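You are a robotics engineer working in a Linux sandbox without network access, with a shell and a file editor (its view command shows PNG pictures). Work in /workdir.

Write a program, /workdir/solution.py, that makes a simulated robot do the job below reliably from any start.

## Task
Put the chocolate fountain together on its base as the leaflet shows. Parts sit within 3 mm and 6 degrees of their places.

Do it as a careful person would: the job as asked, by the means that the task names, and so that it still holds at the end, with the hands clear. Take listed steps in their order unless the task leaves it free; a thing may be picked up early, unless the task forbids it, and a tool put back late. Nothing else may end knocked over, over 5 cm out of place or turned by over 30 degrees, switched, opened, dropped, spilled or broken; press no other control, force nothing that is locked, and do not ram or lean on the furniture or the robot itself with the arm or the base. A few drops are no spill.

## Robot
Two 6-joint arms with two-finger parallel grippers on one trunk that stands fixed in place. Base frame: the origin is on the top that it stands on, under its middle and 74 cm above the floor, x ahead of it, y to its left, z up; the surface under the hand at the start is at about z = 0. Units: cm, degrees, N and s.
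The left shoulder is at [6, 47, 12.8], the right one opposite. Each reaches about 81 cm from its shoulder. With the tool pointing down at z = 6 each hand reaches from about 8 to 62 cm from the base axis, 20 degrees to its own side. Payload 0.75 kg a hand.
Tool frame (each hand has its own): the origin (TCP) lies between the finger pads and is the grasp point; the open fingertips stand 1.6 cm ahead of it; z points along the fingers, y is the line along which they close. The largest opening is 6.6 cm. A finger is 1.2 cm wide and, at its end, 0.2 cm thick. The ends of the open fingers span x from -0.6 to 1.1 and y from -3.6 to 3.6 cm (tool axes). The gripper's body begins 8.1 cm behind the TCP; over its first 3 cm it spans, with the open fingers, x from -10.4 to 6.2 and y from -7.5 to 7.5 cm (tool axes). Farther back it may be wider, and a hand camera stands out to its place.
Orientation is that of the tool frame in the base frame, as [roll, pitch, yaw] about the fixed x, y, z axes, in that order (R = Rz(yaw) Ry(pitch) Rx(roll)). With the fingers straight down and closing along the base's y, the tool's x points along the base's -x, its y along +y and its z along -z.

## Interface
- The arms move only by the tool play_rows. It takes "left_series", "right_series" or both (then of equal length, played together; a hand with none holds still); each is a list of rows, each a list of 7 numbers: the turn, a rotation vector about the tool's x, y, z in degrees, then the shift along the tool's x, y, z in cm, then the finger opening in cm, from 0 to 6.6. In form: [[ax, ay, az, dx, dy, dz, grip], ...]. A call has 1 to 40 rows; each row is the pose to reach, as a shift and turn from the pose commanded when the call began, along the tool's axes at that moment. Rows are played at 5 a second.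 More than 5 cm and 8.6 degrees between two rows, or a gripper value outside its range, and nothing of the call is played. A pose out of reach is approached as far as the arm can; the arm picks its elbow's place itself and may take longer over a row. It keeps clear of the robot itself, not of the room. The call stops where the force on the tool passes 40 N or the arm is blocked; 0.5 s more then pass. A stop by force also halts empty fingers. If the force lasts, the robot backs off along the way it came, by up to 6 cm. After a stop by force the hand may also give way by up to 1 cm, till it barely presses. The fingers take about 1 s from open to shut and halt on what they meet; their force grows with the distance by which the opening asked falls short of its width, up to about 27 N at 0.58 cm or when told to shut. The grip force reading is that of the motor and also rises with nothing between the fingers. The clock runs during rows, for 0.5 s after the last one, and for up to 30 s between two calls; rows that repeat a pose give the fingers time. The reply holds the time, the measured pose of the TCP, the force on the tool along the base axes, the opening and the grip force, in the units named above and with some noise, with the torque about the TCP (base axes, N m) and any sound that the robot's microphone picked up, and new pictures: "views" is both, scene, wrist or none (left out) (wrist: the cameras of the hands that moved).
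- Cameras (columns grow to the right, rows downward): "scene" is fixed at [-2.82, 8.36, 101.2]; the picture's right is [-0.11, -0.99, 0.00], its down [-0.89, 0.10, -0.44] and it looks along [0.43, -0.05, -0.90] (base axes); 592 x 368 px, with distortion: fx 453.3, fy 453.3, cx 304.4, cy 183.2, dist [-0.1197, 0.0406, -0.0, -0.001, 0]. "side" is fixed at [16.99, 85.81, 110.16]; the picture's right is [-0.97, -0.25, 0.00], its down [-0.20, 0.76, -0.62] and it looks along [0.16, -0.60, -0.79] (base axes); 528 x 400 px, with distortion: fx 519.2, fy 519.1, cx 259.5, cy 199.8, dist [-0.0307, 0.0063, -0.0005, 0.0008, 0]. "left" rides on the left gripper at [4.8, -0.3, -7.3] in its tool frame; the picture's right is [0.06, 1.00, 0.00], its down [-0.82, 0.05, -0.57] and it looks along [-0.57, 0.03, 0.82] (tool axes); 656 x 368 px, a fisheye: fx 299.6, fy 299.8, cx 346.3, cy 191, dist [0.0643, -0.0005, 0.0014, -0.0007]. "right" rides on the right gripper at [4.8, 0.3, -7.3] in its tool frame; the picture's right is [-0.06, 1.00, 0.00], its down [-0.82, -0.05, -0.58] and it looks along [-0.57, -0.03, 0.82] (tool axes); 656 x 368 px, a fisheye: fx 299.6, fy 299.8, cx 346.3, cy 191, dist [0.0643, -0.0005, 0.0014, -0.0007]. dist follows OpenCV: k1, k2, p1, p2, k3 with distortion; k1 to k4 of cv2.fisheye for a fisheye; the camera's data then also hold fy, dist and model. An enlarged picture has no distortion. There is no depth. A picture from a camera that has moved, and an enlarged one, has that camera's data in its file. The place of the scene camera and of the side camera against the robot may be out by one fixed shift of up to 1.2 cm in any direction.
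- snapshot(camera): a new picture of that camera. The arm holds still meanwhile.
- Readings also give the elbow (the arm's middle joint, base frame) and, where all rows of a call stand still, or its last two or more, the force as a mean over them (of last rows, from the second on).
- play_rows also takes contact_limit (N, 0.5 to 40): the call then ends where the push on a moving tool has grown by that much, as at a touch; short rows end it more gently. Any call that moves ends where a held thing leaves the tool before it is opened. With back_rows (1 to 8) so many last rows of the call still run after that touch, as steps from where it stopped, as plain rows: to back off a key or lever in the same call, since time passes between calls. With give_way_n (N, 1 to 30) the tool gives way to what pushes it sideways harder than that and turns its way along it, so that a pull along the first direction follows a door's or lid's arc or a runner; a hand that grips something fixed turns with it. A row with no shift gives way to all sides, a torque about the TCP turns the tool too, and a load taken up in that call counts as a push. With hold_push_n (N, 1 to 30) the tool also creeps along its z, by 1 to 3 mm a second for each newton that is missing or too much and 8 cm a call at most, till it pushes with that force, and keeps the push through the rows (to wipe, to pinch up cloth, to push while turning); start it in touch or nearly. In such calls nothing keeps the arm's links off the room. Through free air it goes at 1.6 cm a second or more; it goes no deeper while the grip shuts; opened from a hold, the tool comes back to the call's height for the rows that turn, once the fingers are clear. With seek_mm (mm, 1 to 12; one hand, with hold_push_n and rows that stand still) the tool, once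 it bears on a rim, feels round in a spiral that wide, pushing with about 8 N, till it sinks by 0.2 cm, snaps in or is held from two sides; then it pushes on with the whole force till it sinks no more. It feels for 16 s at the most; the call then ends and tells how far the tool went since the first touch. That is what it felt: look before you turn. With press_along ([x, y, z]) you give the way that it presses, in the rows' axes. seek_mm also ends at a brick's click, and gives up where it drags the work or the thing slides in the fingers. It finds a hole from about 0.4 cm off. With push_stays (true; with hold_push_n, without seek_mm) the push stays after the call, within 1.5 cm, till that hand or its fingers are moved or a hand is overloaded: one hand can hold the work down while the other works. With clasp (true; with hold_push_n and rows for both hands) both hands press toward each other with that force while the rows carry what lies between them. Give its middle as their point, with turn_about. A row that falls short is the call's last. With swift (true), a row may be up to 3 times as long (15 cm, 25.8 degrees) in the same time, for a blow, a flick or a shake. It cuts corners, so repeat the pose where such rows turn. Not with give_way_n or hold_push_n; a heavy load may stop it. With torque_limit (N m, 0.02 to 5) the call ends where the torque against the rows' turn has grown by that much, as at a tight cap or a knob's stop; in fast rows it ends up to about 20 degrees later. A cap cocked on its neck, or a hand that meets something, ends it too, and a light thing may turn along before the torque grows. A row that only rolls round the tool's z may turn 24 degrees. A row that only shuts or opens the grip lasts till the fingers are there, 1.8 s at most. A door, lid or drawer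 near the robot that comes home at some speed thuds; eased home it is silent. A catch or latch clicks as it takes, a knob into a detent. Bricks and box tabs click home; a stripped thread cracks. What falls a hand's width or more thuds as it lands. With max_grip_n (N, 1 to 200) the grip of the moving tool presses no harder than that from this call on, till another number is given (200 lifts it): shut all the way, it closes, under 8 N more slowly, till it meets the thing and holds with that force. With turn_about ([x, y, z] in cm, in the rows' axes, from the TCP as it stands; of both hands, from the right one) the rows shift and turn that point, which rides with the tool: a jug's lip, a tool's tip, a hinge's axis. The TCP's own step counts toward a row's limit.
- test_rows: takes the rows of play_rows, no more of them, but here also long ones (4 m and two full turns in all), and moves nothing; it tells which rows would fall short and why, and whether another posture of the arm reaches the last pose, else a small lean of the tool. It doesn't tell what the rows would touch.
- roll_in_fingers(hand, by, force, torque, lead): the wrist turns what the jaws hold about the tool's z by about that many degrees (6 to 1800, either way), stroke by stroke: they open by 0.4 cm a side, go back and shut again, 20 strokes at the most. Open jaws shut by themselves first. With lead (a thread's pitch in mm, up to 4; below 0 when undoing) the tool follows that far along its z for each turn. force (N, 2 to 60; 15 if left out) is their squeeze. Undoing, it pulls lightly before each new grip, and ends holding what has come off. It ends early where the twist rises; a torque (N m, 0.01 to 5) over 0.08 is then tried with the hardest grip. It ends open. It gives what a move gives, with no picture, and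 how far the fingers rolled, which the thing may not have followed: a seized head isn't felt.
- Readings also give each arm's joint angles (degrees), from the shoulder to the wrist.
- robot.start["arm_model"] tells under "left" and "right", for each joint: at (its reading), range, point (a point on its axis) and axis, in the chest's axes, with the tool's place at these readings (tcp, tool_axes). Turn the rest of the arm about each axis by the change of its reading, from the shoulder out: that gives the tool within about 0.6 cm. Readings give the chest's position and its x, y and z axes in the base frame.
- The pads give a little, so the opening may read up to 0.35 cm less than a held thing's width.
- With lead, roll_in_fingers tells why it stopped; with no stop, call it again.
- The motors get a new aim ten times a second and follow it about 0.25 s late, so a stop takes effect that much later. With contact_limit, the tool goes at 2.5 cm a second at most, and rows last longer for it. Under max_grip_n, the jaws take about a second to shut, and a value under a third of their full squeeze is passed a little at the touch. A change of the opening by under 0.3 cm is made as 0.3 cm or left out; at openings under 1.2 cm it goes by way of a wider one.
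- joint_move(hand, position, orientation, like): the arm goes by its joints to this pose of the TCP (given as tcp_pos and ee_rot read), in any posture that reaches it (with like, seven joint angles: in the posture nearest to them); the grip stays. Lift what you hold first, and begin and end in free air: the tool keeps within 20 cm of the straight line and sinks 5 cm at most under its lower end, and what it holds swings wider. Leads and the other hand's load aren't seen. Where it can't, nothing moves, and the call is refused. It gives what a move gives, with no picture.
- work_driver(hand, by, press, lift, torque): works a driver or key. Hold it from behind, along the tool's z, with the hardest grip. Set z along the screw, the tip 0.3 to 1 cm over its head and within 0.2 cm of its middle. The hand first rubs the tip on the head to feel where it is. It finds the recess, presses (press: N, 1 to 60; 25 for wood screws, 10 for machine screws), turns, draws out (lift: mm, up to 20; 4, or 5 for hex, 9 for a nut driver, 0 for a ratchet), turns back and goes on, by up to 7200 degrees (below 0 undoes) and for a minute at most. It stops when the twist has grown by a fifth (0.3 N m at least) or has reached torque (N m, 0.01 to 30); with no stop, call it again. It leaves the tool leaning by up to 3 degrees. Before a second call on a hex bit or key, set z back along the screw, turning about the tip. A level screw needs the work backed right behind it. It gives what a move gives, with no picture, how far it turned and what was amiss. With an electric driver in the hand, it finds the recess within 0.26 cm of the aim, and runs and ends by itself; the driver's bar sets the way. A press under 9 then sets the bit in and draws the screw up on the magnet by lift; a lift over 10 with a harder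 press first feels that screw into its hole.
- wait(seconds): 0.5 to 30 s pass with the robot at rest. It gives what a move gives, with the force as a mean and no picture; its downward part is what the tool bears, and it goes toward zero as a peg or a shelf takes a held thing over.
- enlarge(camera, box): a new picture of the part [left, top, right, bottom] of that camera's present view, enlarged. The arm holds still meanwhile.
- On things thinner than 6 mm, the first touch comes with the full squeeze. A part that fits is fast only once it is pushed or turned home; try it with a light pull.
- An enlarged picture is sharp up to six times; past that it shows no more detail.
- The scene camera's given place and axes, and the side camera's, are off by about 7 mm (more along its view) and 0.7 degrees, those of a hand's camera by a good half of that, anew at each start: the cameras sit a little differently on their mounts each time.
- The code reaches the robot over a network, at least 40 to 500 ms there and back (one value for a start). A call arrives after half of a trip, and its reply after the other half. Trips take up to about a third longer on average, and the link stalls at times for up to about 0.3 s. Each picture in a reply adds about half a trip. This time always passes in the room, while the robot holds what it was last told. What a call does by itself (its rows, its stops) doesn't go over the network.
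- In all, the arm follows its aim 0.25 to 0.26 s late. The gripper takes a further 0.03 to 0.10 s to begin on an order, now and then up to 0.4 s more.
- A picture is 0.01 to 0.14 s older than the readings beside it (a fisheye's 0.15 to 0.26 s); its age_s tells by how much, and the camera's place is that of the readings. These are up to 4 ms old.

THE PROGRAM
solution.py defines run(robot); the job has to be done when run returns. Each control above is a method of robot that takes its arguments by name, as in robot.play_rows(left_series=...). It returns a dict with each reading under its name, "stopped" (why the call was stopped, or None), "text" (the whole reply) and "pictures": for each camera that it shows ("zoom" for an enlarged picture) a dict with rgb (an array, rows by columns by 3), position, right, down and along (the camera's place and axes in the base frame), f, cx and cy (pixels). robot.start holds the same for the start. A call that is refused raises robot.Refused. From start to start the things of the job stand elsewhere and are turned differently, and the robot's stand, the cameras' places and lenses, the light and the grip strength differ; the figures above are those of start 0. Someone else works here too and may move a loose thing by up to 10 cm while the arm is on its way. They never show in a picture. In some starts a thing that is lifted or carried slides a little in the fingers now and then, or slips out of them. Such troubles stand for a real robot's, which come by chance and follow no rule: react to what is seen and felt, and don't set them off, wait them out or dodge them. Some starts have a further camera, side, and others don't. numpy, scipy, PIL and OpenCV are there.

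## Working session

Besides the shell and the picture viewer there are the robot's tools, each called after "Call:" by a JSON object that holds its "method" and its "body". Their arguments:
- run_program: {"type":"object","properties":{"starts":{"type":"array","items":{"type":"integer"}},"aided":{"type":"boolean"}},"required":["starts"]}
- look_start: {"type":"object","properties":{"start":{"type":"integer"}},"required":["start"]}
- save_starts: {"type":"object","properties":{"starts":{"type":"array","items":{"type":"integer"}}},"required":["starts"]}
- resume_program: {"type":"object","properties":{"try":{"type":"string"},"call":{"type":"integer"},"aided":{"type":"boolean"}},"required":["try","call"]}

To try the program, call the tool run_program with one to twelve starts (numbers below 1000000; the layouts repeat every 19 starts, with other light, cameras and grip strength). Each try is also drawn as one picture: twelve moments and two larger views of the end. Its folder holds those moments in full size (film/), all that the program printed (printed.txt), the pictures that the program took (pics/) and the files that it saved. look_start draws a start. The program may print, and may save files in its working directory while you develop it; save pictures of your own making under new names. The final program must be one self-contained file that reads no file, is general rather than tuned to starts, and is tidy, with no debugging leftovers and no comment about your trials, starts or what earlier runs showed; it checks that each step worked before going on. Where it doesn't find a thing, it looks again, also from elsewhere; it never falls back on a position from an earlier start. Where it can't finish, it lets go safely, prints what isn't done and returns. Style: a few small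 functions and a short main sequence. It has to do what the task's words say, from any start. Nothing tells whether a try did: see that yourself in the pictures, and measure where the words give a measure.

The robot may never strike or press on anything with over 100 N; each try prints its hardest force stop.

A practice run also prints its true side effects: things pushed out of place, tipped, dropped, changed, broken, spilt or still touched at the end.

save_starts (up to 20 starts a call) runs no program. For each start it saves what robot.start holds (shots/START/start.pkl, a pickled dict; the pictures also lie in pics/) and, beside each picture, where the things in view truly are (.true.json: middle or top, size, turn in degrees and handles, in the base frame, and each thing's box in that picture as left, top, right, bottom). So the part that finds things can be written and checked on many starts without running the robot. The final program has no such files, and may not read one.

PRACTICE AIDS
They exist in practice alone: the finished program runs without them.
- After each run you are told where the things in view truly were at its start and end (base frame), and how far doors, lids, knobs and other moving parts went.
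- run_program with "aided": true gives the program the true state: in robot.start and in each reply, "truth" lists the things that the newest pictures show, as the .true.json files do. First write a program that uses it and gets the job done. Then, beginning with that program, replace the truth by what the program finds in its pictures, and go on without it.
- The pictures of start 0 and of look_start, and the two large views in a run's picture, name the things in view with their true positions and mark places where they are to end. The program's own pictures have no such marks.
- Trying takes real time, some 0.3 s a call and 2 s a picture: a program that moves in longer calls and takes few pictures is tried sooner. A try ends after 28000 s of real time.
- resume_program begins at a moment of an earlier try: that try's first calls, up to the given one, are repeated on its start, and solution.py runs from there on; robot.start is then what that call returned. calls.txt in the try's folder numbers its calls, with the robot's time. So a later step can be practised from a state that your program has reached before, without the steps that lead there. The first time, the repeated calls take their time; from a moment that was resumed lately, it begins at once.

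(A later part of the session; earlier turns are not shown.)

```bash
cd /workdir; ls; wc -l src/*.py; cd dev; python3 lg.py 016_start18 0 60 match,say,see | cut -c1-220 | head -60
```

```text
build.sh
dev
pics
runs
shots
solution.py
src
src_009
src_011
start0
view
  391 src/s1_geometry.py
  123 src/s2_models.py
  239 src/s3_rig.py
  111 src/s4_paths.py
  116 src/s5_search.py
  442 src/s6_job.py
 1422 total
  0  see left  left   ok  0.52 n298  m6   d[0.59 0.14 -0.56][0.0 -0.1 -0.4] 
  0  see right right  ok  0.60 n301  m4   d[-0.25 -0.24 0.51][0.0 -0.3 0.1] 
 20  match scene base   v18 p1 0.81 n288 [32.6 8.0 3.6] tilt 0
 21  match scene base   v1 p1 0.88 n419 [32.7 8.0 3.7] tilt 0
 21  see scene base   ok  0.88 n419  m6   d[0.62 0.36 2.75][0.3 0.1 0.0] err[0.67 -0.61 -0.03] tilt 0.0/0
 21  match scene large  v18 p2 0.81 n138 [44.9 32.0 2.5] tilt 1
 22  match scene large  v1 p2 0.83 n240 [45.0 32.0 2.5] tilt 1
 22  see scene large  ok  0.82 n240  m0   d[-0.48 0.23 0.06][0.4 0.2 0.0] err[0.89 -0.66 -0.03] tilt 0.4/0
 22  match scene medium v18 p2 0.84 n117 [30.6 -20.6 2.0] tilt 1
 23  match scene medium v1 p2 0.88 n202 [30.6 -20.6 2.0] tilt 1
 23  see scene medium ok  0.88 n202  m0   d[-0.37 -0.48 -0.30][0.5 0.2 -0.0] err[0.83 -0.52 -0.10] tilt 0.5/0
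 23  match scene small  v18 p2 0.84 n99 [47.3 -17.8 1.9] tilt 1
 24  match scene small  v1 p2 0.85 n176 [47.4 -17.9 1.8] tilt 1
 24  see scene small  ok  0.85 n176  m0   d[0.01 -0.62 -0.44][0.2 0.2 -0.0] err[0.79 -0.52 -0.14] tilt 0.3/0
 24  match scene tube   v18 p2 0.50 n189 [61.8 13.1 2.1] tilt 2
 25  match scene tube   v1 p34 0.44 n349 [61.6 12.9 2.1] tilt 2
 25  match scene tube   v18 p34 0.50 n204 [48.1 3.1 2.5] tilt 0
 26  match scene tube   v1 p34 0.60 n376 [48.2 3.1 2.7] tilt 1
 26  see scene tube   ok (0.60) 0.60 n373  m3   d[0.39 -0.25 0.14][-3.9 -4.2 -0.0] err[0.87 -0.59 0.21] tilt 0.4/0
 26  match scene crown  v18 p2 0.78 n114 [30.4 -7.6 2.3] tilt 2
 27  match scene crown  v1 p34 0.80 n200 [30.5 -7.6 2.4] tilt 1
 27  see scene crown  ok  0.79 n202  m7   d[0.30 0.23 -0.41][12.8 -12.4 -0.1] err[0.88 -0.43 0.34] tilt 0.4/0
 27  match scene auger  v18 p25 0.48 n90 [61.7 11.3 2.3] tilt 4
 28  match scene auger  v1 p25 0.62 n163 [61.8 12.8 2.6] tilt 4
 28  see scene auger  ok (0.64) 0.58 n184  m1   d[0.84 0.56 0.22][2.3 -2.1 -17.5] err[20.59 -10.43 0.05] tilt 3.1/0
 28  match scene guide  v18 p2 0.75 n47 [48.7 16.1 2.3] tilt 6
 29  match scene guide  v1 p34 0.66 n85 [48.8 16.0 2.8] tilt 3
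 29  see scene guide  ok (0.66) 0.66 n85   m6   d[0.02 0.67 -0.05][31.1 0.9 -0.6] err[0.89 -0.61 0.33] tilt 3.2/0
 31  see left  base   ok  0.75 n523  m8   d[-1.02 0.52 0.62][-1.5 -0.2 -3.2] err[0.68 -0.09 -0.03] tilt 0.1/0
 34  see left  base   ok  0.76 n689  m8   d[-1.05 -0.40 0.14][-1.0 0.0 0.3] err[0.34 0.32 -0.01] tilt 0.0/0
 37  see left  base   ok  0.86 n662  m1   d[-0.08 0.12 0.16][0.0 -0.0 -0.0] err[0.32 0.35 -0.01] tilt 0.0/0
 39  see left  base   ok  0.84 n581  m1   d[-0.02 0.05 0.11][-0.1 -0.1 -0.0] err[0.31 0.36 -0.01] tilt 0.1/0
 39  see left  pin    ok (0.69) 0.67 n48   m1   d[0.01 -0.00 0.01][-0.2 -0.1 -18.9] 
 42  see right base   ok  0.74 n505  m2   d[0.47 -0.60 -0.63][-0.6 -3.0 3.2] err[0.26 0.32 -0.01] tilt 0.1/0
 45  see right base   ok  0.73 n694  m9   d[-0.92 0.42 0.35][1.5 -0.1 -0.4] err[-0.13 -0.05 -0.01] tilt 0.0/0
 48  see right base   ok  0.77 n711  m1   d[-0.08 -0.18 0.08][-0.1 -0.0 -0.0] err[-0.16 -0.07 -0.00] tilt 0.0/0
 50  see right base   ok  0.76 n296  m1   d[-0.03 -0.05 0.08][0.0 -0.0 0.0] err[-0.18 -0.09 0.00] tilt 0.0/0
 50  see right pin    ok  0.89 n45   m0   d[-0.01 -0.01 0.02][0.0 -0.0 -1.5] 
 52 >>> Trouble with the auger: no hand can get at it.
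 53  see scene base   ok  0.90 n470  m4   d[0.29 -0.07 1.57][0.1 0.1 0.0] err[-0.15 -0.08 0.02] tilt 0.0/0
 54  see scene large  ok  0.82 n240  m0   d[-0.00 0.01 -0.02][0.1 -0.0 -0.0] err[-0.12 -0.07 -0.01] tilt 0.6/0
 55  see scene medium ok  0.88 n202  m0   d[-0.05 -0.04 -0.27][-0.0 0.0 0.0] err[-0.31 -0.02 -0.14] tilt 0.7/0
 56  see scene small  ok  0.86 n176  m0   d[-0.03 -0.05 -0.39][0.0 0.0 -0.0] err[-0.34 -0.16 -0.25] tilt 0.5/0
 57  see scene tube   ok (0.60) 0.59 n370  m0   d[0.01 -0.02 0.17][-0.0 -0.1 0.0] err[-0.22 -0.20 0.23] tilt 0.5/0
 58  see scene crown  ok  0.79 n201  m0   d[-0.04 -0.01 -0.22][0.1 -0.0 -0.0] err[-0.24 -0.03 0.31] tilt 0.5/0
 59  see scene auger  ok  0.90 n16   m1   d[-0.00 0.02 0.05][-0.3 0.0 -0.4] err[19.58 -9.98 0.04] tilt 2.8/0
 60  see scene guide  ok (0.63) 0.61 n87   m0   d[0.01 -0.01 0.30][0.9 0.2 -0.0] err[-0.13 -0.16 0.42] tilt 4.1/0
 60 >>> Trouble with the auger: no hand can get at it.
```

```bash
cd /workdir; cat src/s1_geometry.py src/s2_models.py
```

```text
"""Put the chocolate fountain together on its base: auger, tube, three tiers, guide, crown.

The parts are found by fitting their known outlines to the edges in the pictures. One Kalman filter
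holds their places together with the errors of the arms and cameras. One hand carries a part while
the other hand's camera watches it go on. Lengths are in cm, angles in degrees.
"""
from collections import namedtuple
from contextlib import suppress
from itertools import product

import cv2
import numpy as np
from scipy.linalg import block_diag
from scipy.ndimage import gaussian_filter1d
from scipy.spatial import ConvexHull
from scipy.spatial.distance import cdist
from scipy.spatial.transform import Rotation

UP = np.array([0.0, 0.0, 1.0])


# ---------------------------------------------------------------- geometry

def unit(v):
    return v / (np.linalg.norm(v, axis=-1, keepdims=True) + 1e-12)


def turn(vector):
    """The matrix of a rotation vector."""
    return cv2.Rodrigues(np.radians(np.asarray(vector, float)))[0]


def pose(place, axes=np.eye(3)):
    T = np.eye(4)
    T[:3, :3], T[:3, 3] = axes, place
    return T


def spun(angle):
    return pose(0, turn(UP * angle))


def shifted(T, shift):
    return pose(T[:3, 3] + shift, T[:3, :3])


def nudged(T, step):
    """T shifted by step[:3] and turned about its own origin by step[3:]."""
    return pose(T[:3, 3] + step[:3], turn(step[3:]) @ T[:3, :3])


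def offset(T, origin):
    """The step that nudges origin to T."""
    spin = Rotation.from_matrix(T[:3, :3] @ origin[:3, :3].T).as_rotvec(degrees=True)
    return np.r_[T[:3, 3] - origin[:3, 3], spin]


def apply(T, points):
    return np.asarray(points, float) @ T[:3, :3].T + T[:3, 3]


def between(a, b):
    """The angle between two directions."""
    return np.degrees(np.arccos(np.clip(unit(a) @ unit(b), -1, 1)))


def swing(T, origin):
    """The angle between two poses."""
    return np.linalg.norm(offset(T, origin)[3:])


def heading(way):
    return np.degrees(np.arctan2(way[1], way[0]))


def along(start, goal, count=10):
    """Poses on the straight way to the goal."""
    way = offset(goal, start)
    return [nudged(start, way * u) for u in np.arange(1, count + 1) / count]


def doubt(shift, angle, pivot=np.zeros(3), axes=np.eye(3)):
    """The covariance of a step, from its standard deviations along and about axes through a pivot."""
    carry = np.block([[axes, np.radians(np.cross(pivot, axes.T)).T], [0 * axes, axes]])
    root = carry * np.r_[np.ones(3) * shift, np.ones(3) * angle]
    return root @ root.T


def surprise(T, believed, spread):
    step = offset(T, believed)
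    return step @ np.linalg.solve(spread, step)


def project(camera, points):
    ray = np.asarray(points, float) - camera["position"]
    depth = np.maximum(ray @ camera["along"], 1e-3)
    x, y = ray @ camera["right"] / depth, ray @ camera["down"] / depth
    r, k = np.hypot(x, y) + 1e-12, camera.get("dist")
    if camera.get("model") == "fisheye":
        t = np.arctan(r)
        scale = t * np.polyval([*k[::-1], 1], t * t) / r
        x, y = x * scale, y * scale
    elif camera.get("model") == "radial":
        scale = np.polyval([k[4], k[1], k[0], 1], np.minimum(r * r, 1))
        x, y = (x * scale + 2 * k[2] * x * y + k[3] * (r * r + 2 * x * x),
                y * scale + 2 * k[3] * x * y + k[2] * (r * r + 2 * y * y))
    return np.stack([camera["f"] * x + camera["cx"], camera.get("fy", camera["f"]) * y + camera["cy"]], -1)


# ---------------------------------------------------------------- shapes
# A shape has corners that enclose it, tells which points it contains, and gives the creases and
# silhouettes that face an eye, as rows of a point and a tangent.

def polyline(corners, step):
    corners = np.asarray(corners, float)
    run = np.r_[0, np.cumsum(np.linalg.norm(np.diff(corners, axis=0), axis=1))]
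    at = np.arange(step / 2, run[-1], step)
    leg = np.searchsorted(run, at) - 1
    way = unit(corners[leg + 1] - corners[leg])
    return np.c_[corners[leg] + way * (at - run[leg])[:, None], way]


def rings(outline, count=12, start=0.0):
    """Points round the z axis at each (radius, height)."""
    a = start + np.arange(count) * 2 * np.pi / count
    return np.vstack([np.c_[r * np.cos(a), r * np.sin(a), np.full(count, z)] for r, z in outline])


class Lathe:
    """A solid of revolution, from its (radius, height) outline; smooth names the rounded corners."""
    CELL = 0.02

    def __init__(self, outline, smooth=()):
        self.outline, self.smooth = np.array(outline, float), smooth
        self.corners = rings(self.outline[ConvexHull(self.outline).vertices])
        self.mask = np.zeros((self.outline.max(0)[::-1] / self.CELL).astype(int) + 4, np.uint8)
        cv2.fillPoly(self.mask, [np.round(self.outline / self.CELL).astype(np.int32)], 1)
        self.mask = cv2.erode(self.mask, np.ones((3, 3), np.uint8))
        self.mask[0] = 0

    def contains(self, p):
        row = np.clip(p[..., 2] / self.CELL + 0.5, 0, self.mask.shape[0] - 1)
        column = np.minimum(np.hypot(p[..., 0], p[..., 1]) / self.CELL + 0.5, self.mask.shape[1] - 1)
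        return self.mask[row.astype(int), column.astype(int)] > 0

    def edges(self, eye, step):
        ends = np.roll(self.outline, -1, 0)
        normals = unit(ends - self.outline)[:, ::-1] * [1, -1]
        reach, bearing = np.hypot(*eye[:2]), np.arctan2(eye[1], eye[0])
        found = []
        for i, ((r, z), end) in enumerate(zip(self.outline, ends)):
            a = np.arange(0, 2 * np.pi * r, step) / max(r, 1e-6)
            one, two = (nr * (reach * np.cos(a - bearing) - r) + nz * (eye[2] - z) > 0 for nr, nz in normals[[i - 1, i]])
            a = a[one ^ two if i in self.smooth else one | two]
            found.append(np.c_[r * np.cos(a), r * np.sin(a), z + 0 * a, -np.sin(a), np.cos(a), 0 * a])
            nr, nz = normals[i]
            cosine = (nr * r - nz * (eye[2] - z)) / (nr * reach + 1e-9)
            if nr > 0 and abs(cosine) < 1:
                for b in bearing + np.arccos(cosine) * np.array([-1, 1]):
                    found.append(polyline(rings([(r, z), end], 1, b), step))
        return np.vstack(found)


class Block:
    """A convex solid, from its corners."""

    def __init__(self, corners):
        hull = ConvexHull(corners)
        self.corners, self.planes = hull.points, hull.equations
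        self.creases = [(hull.points[np.intersect1d(hull.simplices[i], hull.simplices[j])], [i, j])
                        for i, row in enumerate(hull.neighbors) for j in row
                        if i < j and self.planes[i, :3] @ self.planes[j, :3] < 0.97]

    def contains(self, p):
        return (p @ self.planes[:, :3].T + self.planes[:, 3] < -0.02).all(-1)

    def edges(self, eye, step):
        facing = self.planes @ np.r_[eye, 1] > 0
        return np.vstack([np.zeros((0, 6))] + [polyline(e, step) for e, sides in self.creases if facing[sides].any()])


class Flight:
    """The right-handed blade of a screw, whose underside starts on the x axis at the height low."""

    def __init__(self, radius, root, low, pitch, turns, thickness):
        self.radius, self.low, self.pitch, self.turns, self.thickness = radius, low, pitch, turns, thickness
        a = np.linspace(0, 2 * np.pi * turns, 250)
        r = np.r_[root, np.full(len(a), radius), root]
        a = np.r_[0, a, a[-1]]
        self.rim = np.c_[r * np.cos(a), r * np.sin(a), low + pitch * a / (2 * np.pi)]
        self.corners = rings([(radius, low), (radius, self.rim[-1, 2])])

    def contains(self, p):
        angle = np.arctan2(p[..., 1], p[..., 0]) / (2 * np.pi)
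        lap, depth = np.divmod(p[..., 2] - self.low - self.pitch * angle, self.pitch)
        return ((np.hypot(p[..., 0], p[..., 1]) < self.radius - 0.02) & (abs(lap + angle - self.turns / 2) < self.turns / 2)
                & (depth > 0.01) & (depth < self.thickness - 0.01))

    def edges(self, eye, step):
        under = polyline(self.rim, step)
        front = np.sum(under[:, :2] * (eye - under[:, :3])[:, :2], 1) > 0
        top = np.sum(np.cross(under[:, :3] * [1, 1, 0], under[:, 3:]) * (eye - under[:, :3]), 1) > 0
        return np.vstack([under[front | ~top], under[front | top] + [0, 0, self.thickness, 0, 0, 0]])


class Union:
    def __init__(self, *shapes):
        self.shapes, self.corners = shapes, np.vstack([s.corners for s in shapes])

    def contains(self, p):
        return np.any([s.contains(p) for s in self.shapes], 0)

    def edges(self, eye, step):
        return np.vstack([s.edges(eye, step) for s in self.shapes])


def hidden(points, eye, things):
    """Which points one of the things, each a shape and its pose, hides from the eye."""
    out = np.zeros(len(points), bool)
    for shape, T in things:
        start = apply(np.linalg.inv(T), points)
        way = apply(np.linalg.inv(T), eye) - start
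        low, high = ((bound - start) / (way + 1e-12) for bound in (shape.corners.min(0), shape.corners.max(0)))
        length = np.linalg.norm(way, axis=1)
        near = np.maximum(np.minimum(low, high).max(1) * length, 0.07)
        far = np.minimum(np.maximum(low, high).min(1), 1) * length
        rays = np.flatnonzero((far > near) & ~out)
        if len(rays):
            run = near[rays, None] + np.arange(0, (far - near)[rays].max(), 0.07)
            out[rays] = shape.contains(start[rays, None] + run[..., None] * unit(way[rays])[:, None]).any(1)
    return out


# ---------------------------------------------------------------- edges in pictures

Fit = namedtuple("Fit", "T information score count")


def evidence(found):
    """By how much more of a fit's edges are there than chance would give."""
    return (found.score - 0.28) * np.sqrt(found.count)


def gradients(picture):
    """The picture's colour gradients along columns and rows, in units of its noise."""
    if "gradients" not in picture:
        image = cv2.GaussianBlur(np.sqrt(picture["rgb"].astype(np.float32) + 12), (0, 0), 0.9)
        gx, gy = cv2.Sobel(image, -1, 1, 0), cv2.Sobel(image, -1, 0, 1)
        noise = max(np.percentile(np.sqrt((gx * gx + gy * gy).sum(2)), 35), 0.15)
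        picture["gradients"] = gx / noise, gy / noise
    return picture["gradients"]


def strength(gx, gy, nx, ny):
    """How clearly an edge runs across the direction (nx, ny)."""
    across = np.linalg.norm(gx * nx + gy * ny, axis=-1)
    return np.maximum(across - np.linalg.norm(gx * ny - gy * nx, axis=-1), 0)


def visible_edges(picture, shape, T, others=(), spacing=7, margin=3):
    """The shape's edges in view: pixel, normal, and how these follow a shift and a step of the pose."""
    eye = picture["position"]
    step = spacing * np.linalg.norm(apply(T, shape.corners.mean(0)) - eye) / picture["f"]
    edges = shape.edges(apply(np.linalg.inv(T), eye), step)
    points = apply(T, edges[:, :3])
    pixels = project(picture, points)
    keep = np.flatnonzero(((pixels > margin) & (pixels < np.array(picture["rgb"].shape[1::-1]) - margin)).all(1))
    keep = keep[~hidden(points[keep], eye, [(shape, T), *others])]
    points, pixels = points[keep], pixels[keep]
    flow = np.stack([project(picture, points + 0.01 * e) - pixels for e in np.eye(3)], -1) / 0.01
    normals = unit(np.einsum("nij,nj->ni", flow, edges[keep, 3:] @ T[:3, :3].T))[:, ::-1] * [1, -1]
    shift = np.einsum("ni,nij->nj", normals, flow)
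    return pixels, normals, flow, np.c_[shift, np.radians(np.cross(points - T[:3, 3], shift))]


def crossings(picture, pixels, normals, reach):
    """The edges met along each normal, per pixel of the way: how sure, and just where."""
    way = np.arange(-reach, reach + 1)
    line = pixels[:, None] + way[:, None] * normals[:, None]
    side = (normals[:, ::-1] * [1, -1])[:, None]
    maps = [(line + k * side).astype(np.float32) for k in (-2, 0, 2)]
    gx, gy = (sum(cv2.remap(g, m, None, cv2.INTER_LINEAR) for m in maps) / 3 for g in gradients(picture))
    g = strength(gx, gy, normals[:, None, :1], normals[:, None, 1:])
    before, after = np.roll(g, 1, 1), np.roll(g, -1, 1)
    sure = np.where((g > before) & (g >= after), g * g / (g * g + 9), 0)
    sure[:, [0, -1]] = 0
    return sure, way + np.clip(0.5 * (after - before) / (2 * g - before - after + 1e-9), -0.5, 0.5)


def align(sure, where, jacobian, prior, centre, steps, blurs):
    """Pull some trial steps of the pose onto the edges; gives the best, its information and its hits."""
    rows, reach = np.arange(len(sure)), sure.shape[1] // 2
    products = (jacobian[:, :, None] * jacobian[:, None]).reshape(len(sure), -1)
    for blur in blurs:
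        mass, moment = (gaussian_filter1d(a, blur, axis=1, mode="constant") * 2.5 * blur for a in (sure, sure * where))
        aim, weight = moment / (mass + 1e-9), mass / (mass + 0.3) / (blur * blur * 4)
        for _ in range(5):
            at = np.clip(np.rint(steps @ jacobian.T), -reach, reach).astype(int) + reach
            w = weight[rows, at]
            information = (w @ products).reshape(-1, 6, 6)
            pull = (w * aim[rows, at]) @ jacobian + prior @ centre
            steps = np.linalg.solve(information + prior, pull[..., None])[..., 0]
        hits = np.minimum(mass[rows, at], 1)
        scores = hits.sum(1) - 0.5 * np.einsum("ki,ij,kj->k", steps - centre, prior, steps - centre)
        best = np.argsort(-scores)[:max(len(steps) // 2, 1)]
        steps, information, hits = steps[best], information[best], hits[best]
    return steps[0], information[0], hits[0]


def fit(picture, shape, T, believed, spread, others=(), reach=24, tries=120):
    """The pose near T at which the shape's edges lie on the picture's, given a belief and its spread."""
    prior, chance = np.linalg.inv(spread), np.random.default_rng(0)
    for blurs in ((reach / 6, max(reach / 12, 1.2), 1.2), (2, 1.2), (1, 0.8)):
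        pixels, normals, _, jacobian = visible_edges(picture, shape, T, others)
        if len(pixels) < 12:
            return Fit(T, np.zeros((6, 6)), 0.0, 0)
        cloud = np.linalg.inv(prior + jacobian.T @ jacobian / len(pixels) / (0.25 * reach) ** 2)
        trials = np.r_[np.zeros((1, 6)), chance.multivariate_normal(np.zeros(6), cloud, tries, method="eigh")]
        step, information, hits = align(*crossings(picture, pixels, normals, reach), jacobian, prior,
                                        offset(believed, T), trials, blurs)
        T, reach, tries = nudged(T, step), max(reach // 2, 6), tries // 3
    return Fit(T, information, hits.mean(), len(hits))


def scan(picture, shape, T, shifts, grid, others=()):
    """How well the shape's edges match the picture at each shift of T; grid is the shifts' spacing."""
    size = grid * picture["f"] / np.linalg.norm(T[:3, 3] - picture["position"])
    slack = int(round(size)) // 2 * 2 + 1
    if ("bins", slack) not in picture:
        maps = []
        for a in np.arange(12) * np.pi / 12:
            g = strength(*gradients(picture), np.float32(np.cos(a)), np.float32(np.sin(a)))
            g = cv2.dilate(g * g / (g * g + 9), np.ones((slack, slack), np.uint8))
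            maps.append(np.pad(100 * (g - cv2.blur(g, (6 * slack + 9,) * 2)), 1).astype(np.int8))
        picture["bins", slack] = np.array(maps)
        del picture["gradients"]
    maps = picture["bins", slack]
    pixels, normals, flow, _ = visible_edges(picture, shape, T, others, max(1.5 * size, 4), -60)
    if len(pixels) < 10:
        return np.zeros(len(shifts))
    some = slice(None, None, len(pixels) // 200 + 1)
    bins = np.rint(np.arctan2(normals[some, 1], normals[some, 0]) * 12 / np.pi).astype(int) % 12
    at = np.rint(pixels[some, :, None] + flow[some] @ shifts.T).astype(np.int32) + 1
    rows, columns = np.clip(at[:, 1], 0, maps.shape[1] - 1), np.clip(at[:, 0], 0, maps.shape[2] - 1)
    return maps[bins[:, None], rows, columns].mean(0) / 100


def halved(picture):
    if "half" not in picture:
        half = {k: picture.get(k) for k in ("position", "right", "down", "along", "model", "dist")}
        half.update({k: picture[k] / 2 for k in ("f", "fy", "cx", "cy") if k in picture})
        picture["half"] = dict(half, rgb=cv2.pyrDown(picture["rgb"]))
    return picture["half"]


def reduced(picture, point, density):
    """The picture, halved till it has at most so many pixels a cm at the point."""
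    while picture["f"] > density * np.linalg.norm(point - picture["position"]):
        picture = halved(picture)
    return picture


def peaks(picture, shape, poses, plane, slack, grid, others=()):
    """Scores and poses, each shifted in the plane by up to slack, that match the picture best; best first."""
    shifts = np.array(list(product(np.arange(-slack, slack + grid, grid), repeat=2))) @ plane
    found = []
    for T in poses:
        scores = scan(picture, shape, T, shifts, grid, others)
        for _ in range(3):
            best = np.argmax(scores)
            found.append((scores[best], shifted(T, shifts[best])))
            scores[np.linalg.norm(shifts - shifts[best], axis=1) < 5 * grid] = -1
    return sorted(found, key=lambda f: -f[0])


def locate(picture, shape, T, spread, others=()):
    """Find a shape that is believed to be at T, from coarse to fine, as far off as the spread allows."""
    ray = apply(T, shape.corners.mean(0)) - picture["position"]
    pixel = np.linalg.norm(ray) / picture["f"]
    across = unit(np.cross(ray, picture["down"]))
    plane = np.array([across, np.cross(unit(ray), across)])
    drawn = [nudged(T, s) for s in np.random.default_rng(0).multivariate_normal(np.zeros(6), spread, 24, method="eigh")]
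    slack = 3 * np.std([apply(D, shape.corners) @ plane.T for D in drawn], 0).max()
    if slack < 14 * pixel:
        return fit(picture, shape, T, T, spread, others, int(slack / pixel) + 10)
    if np.sort(np.ptp(apply(T, shape.corners) @ plane.T, axis=0)) @ [0.7, 0.3] > 150 * pixel:
        coarse = locate(halved(picture), shape, T, spread, others)
        return fit(picture, shape, coarse.T, T, spread, others, 14)
    poses = [T] + drawn * bool(np.trace(spread[3:, 3:]) > 25)
    starts = [T] + [S for _, S in peaks(picture, shape, poses, plane, slack, max(slack / 22, 2 * pixel), others)[:4]]
    return max((fit(picture, shape, S, T, spread, others, 16) for S in starts), key=evidence)


# ---------------------------------------------------------------- the fountain and the hands

def tier(rim, outer, inner):
    half = (rim + outer) / 2
    return Lathe([(rim - 0.1, 0), (rim, 0), (rim - 0.3, 0.7), (half + 0.17, 1.45), (outer, 1.9), (outer, 3.1),
                  (inner, 3.1), (inner, 1.7), (outer, 1.7), (half, 1.33), (rim - 0.45, 0.62)], smooth=(2, 3, 9, 10))


SHAPES = {
    "base": Lathe([(0, 0), (6.9, 0), (6.9, 3.5), (6.5, 4.6), (7.65, 5.7), (8.8, 7.7), (8.3, 7.7), (7.2, 5.9), (5.5, 5),
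                   (2.67, 5), (2.67, 6.2), (2.485, 6.2), (2.32, 6), (2.32, 5), (0, 5)], smooth=(2, 3, 4, 7, 8)),
    "pin": Block(rings([(0.424, 0), (0.424, 1.24), (0.28, 1.39)], 4, np.pi / 4)),
    "auger": Union(Lathe([(0, 0), (0.9, 0), (0.9, 1.6), (0.5, 1.6), (0.5, 14), (0.3, 14), (0.3, 15.8), (0, 15.8)]),
                   Flight(radius=1.2, root=0.5, low=1.67, pitch=2.0, turns=6, thickness=0.16)),
    "tube": Lathe([(1.47, 0), (2.22, 0), (2.3, 0.1), (2.3, 5.8), (2.05, 5.8), (2.05, 9), (1.815, 9), (1.815, 12.2),
                   (1.57, 12.2), (1.57, 14.92), (1.49, 15), (1.31, 15), (1.31, 0.15)]),
    "large": tier(6.4, 2.42, 2.13),
    "medium": tier(5.2, 2.19, 1.92),
    "small": tier(4.0, 1.975, 1.705),
    "guide": Lathe([(0.5, 0), (1.1, 0), (1.235, 0.13), (1.235, 0.6), (1.595, 0.6), (1.595, 1.7), (1.51, 1.8),
                    (0.355, 1.8), (0.355, 0.14)]),
    "crown": Lathe([(1.72, 0), (1.97, 0), (1.97, 1.5), (2.9, 2.6), (2.9, 3.5), (2.675, 3.5), (2.675, 2.52),
                    (1.635, 1.41), (1.635, 0.075)]),
}

# In the leaflet's order. Each part goes onto another thing, along whose axis its foot comes down from
# the height over, through the gates (where the way narrows), to its seat, in a hand that leans by at
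# least lean. Each grip is a height and the width there; a second one is for turning the part over.
Part = namedtuple("Part", "onto over gates seat lean grips")
PARTS = {
    "auger": Part("pin", 4.5, (1.4,), 0.0, 20, [(8.5, 2.4)]),
    "tube": Part("base", 22.3, (18.9, 6.2), 5.0, 40, [(7.6, 4.1)]),
    "large": Part("tube", 17.6, (13.3, 10.5, 7.3), 4.1, 35, [(2.95, 4.84)]),
    "medium": Part("tube", 17.6, (13.3, 10.5), 7.3, 30, [(2.95, 4.38)]),
    "small": Part("tube", 17.6, (13.3,), 10.5, 25, [(2.95, 3.95)]),
    "guide": Part("tube", 17.6, (15.8, 15.0), 14.4, 25, [(1.7, 3.16), (0.5, 3.16)]),
    "crown": Part("tube", 17.8, (16.1,), 13.6, 25, [(3.1, 5.8), (0.45, 3.94)]),
}

SLAB = Block(list(product((0, 60), (-45, 60), (12, 15.2))))  # the top of the counter behind the table
LEDGE = Block(list(product((0, 0.1), (-25, 25), (12, 15.2))))  # its front
SCREW = np.array([0, 0, 1.0, 0, 0, 180.0])  # the step that takes the auger's blade along itself

HANDS = ("left", "right")
OPEN = 6.6
PAD = np.array([0.45, 0.0, 0.75])  # the middle of the finger pads, in the tool frame
FINGER = np.array([(0, -0.04, 1.42), (1.02, -0.04, 1.42), (0, 0.05, 1.42), (1.02, 0.05, 1.42),
                   (-2.8, 0.68, -7), (2.8, 0.68, -7), (-2.7, 3.7, -7), (2.68, 3.7, -7)])
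HAND_BALLS = np.array([(x, side * y, z, radius) for side in (1, -1) for x, y, z, radius in (
    (0.5, 3.5, 0.8, 0.8), (0.3, 4.1, -2, 1.5), (1.4, 4.6, -5.7, 1.6), (-1.4, 4.6, -5.7, 1.6),
    (0, 6, -9.4, 2.6), (0, 2.3, -9.6, 2.8), (5.1, 0.2, -8, 1.4), (-8, 0.6, -11.6, 3), (0, 0.5, -14, 3.4), (0, 0.5, -19, 3.8))])
WRIST, UPPER_ARM, FOREARM = 20.0, 30.6, 30.0


def recognise(picture, shape, T, spread, others):
    """Locate a shape; the auger looks much the same when screwed along itself, so that is tried too."""
    picture = reduced(picture, apply(T, shape.corners.mean(0)), 65)
    found = locate(picture, shape, T, spread, others)
    starts = [found.T @ nudged(np.eye(4), s * SCREW) for s in np.arange(-2, 2.1, 0.2) if shape is SHAPES["auger"]]
    again = [fit(picture, shape, S, T, spread, others, 10, 9) for S in starts if surprise(S, T, spread) < 16]
    return max([found, *again], key=evidence)


def fingers(gap):
    return Union(*(Block((FINGER + [0, gap / 2, 0]) * [1, side, 1]) for side in (1, -1)))


def leaning(lean):
    """Tool axes that point down, leaned towards +x, with the hand's camera on the lower side."""
    return turn([0, -lean, 0]) @ np.diag([-1.0, 1.0, -1.0])


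class Arm:
    """An arm's geometry, from the robot's own model of it."""

    def __init__(self, start, hand):
        model, chest = start["arm_model"][hand], pose(start["chest position"], np.transpose(start["chest axes"]))
        self.used = [j for j, axis in enumerate(model["axis"]) if any(axis)]
        self.rest = np.array(model["at"])[self.used]
        self.axes = unit(np.array(model["axis"])[self.used] @ chest[:3, :3].T)
        self.points = apply(chest, model["point"])[self.used]
        self.tool = chest @ pose(model["tcp"], Rotation.from_matrix(np.transpose(model["tool_axes"])).as_matrix())
        self.shoulder = self.points[1]

    def reach(self, joints):
        """The tool's pose at these joint angles, and each joint's axis and point."""
        R, p, lines = np.eye(3), np.zeros(3), []
        for axis, point, angle in zip(self.axes, self.points, joints - self.rest):
            lines.append((R @ axis, R @ point + p))
            R = R @ turn(axis * angle)
            p = lines[-1][1] - R @ point
        return pose(p, R) @ self.tool, np.array(lines)

    def solve(self, goal, joints):
        """The joint angles near these that put the tool at the goal."""
        for _ in range(6):
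            T, lines = self.reach(joints)
            J = np.c_[np.radians(np.cross(lines[:, 0], T[:3, 3] - lines[:, 1])), lines[:, 0]].T
            joints = joints + np.linalg.solve(J.T @ J + 1e-3 * np.eye(6), J.T @ offset(goal, T)).clip(-15, 15)
        return joints

    def posture(self, T):
        """With the tool at T: the way from shoulder to wrist, the elbow's axis and the forearm's direction."""
        way = T[:3, 3] - WRIST * T[:3, 2] - self.shoulder
        length, side = np.linalg.norm(way), unit(np.array([-way[1], way[0], 0]))
        fold = np.arccos(min((length ** 2 + FOREARM ** 2 - UPPER_ARM ** 2) / (2 * length * FOREARM), 1))
        return way, side, turn(side * np.degrees(fold)) @ way / length

    def links(self, T):
        """Balls that fill the forearm and the elbow's half of the upper arm."""
        way, _, forearm = self.posture(T)
        along_forearm = way - np.outer(np.arange(6, 31, 6), forearm)
        return np.c_[self.shoulder + np.r_[along_forearm, np.outer([0.8, 0.6], along_forearm[-1])], np.full(7, 4.0)]

    def strain(self, T):
        """How near the arm is to its limits with the tool at T: 0 at ease, over 1 hardly possible."""
        way, side, forearm = self.posture(T)
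        length, hinge, bend = np.linalg.norm(way), np.cross(forearm, T[:3, 2]), between(forearm, T[:3, 2])
        excess = ((length - 54) / 5, length - 58.5, (20 - length) / 6, (40 - bend) / 25, (bend - 105) / 15,
                  (between(hinge, side) - 80) / 60, (between(hinge, T[:3, 1]) - 90) / 60)
        return np.sum(np.maximum(excess, 0) ** 2)
```

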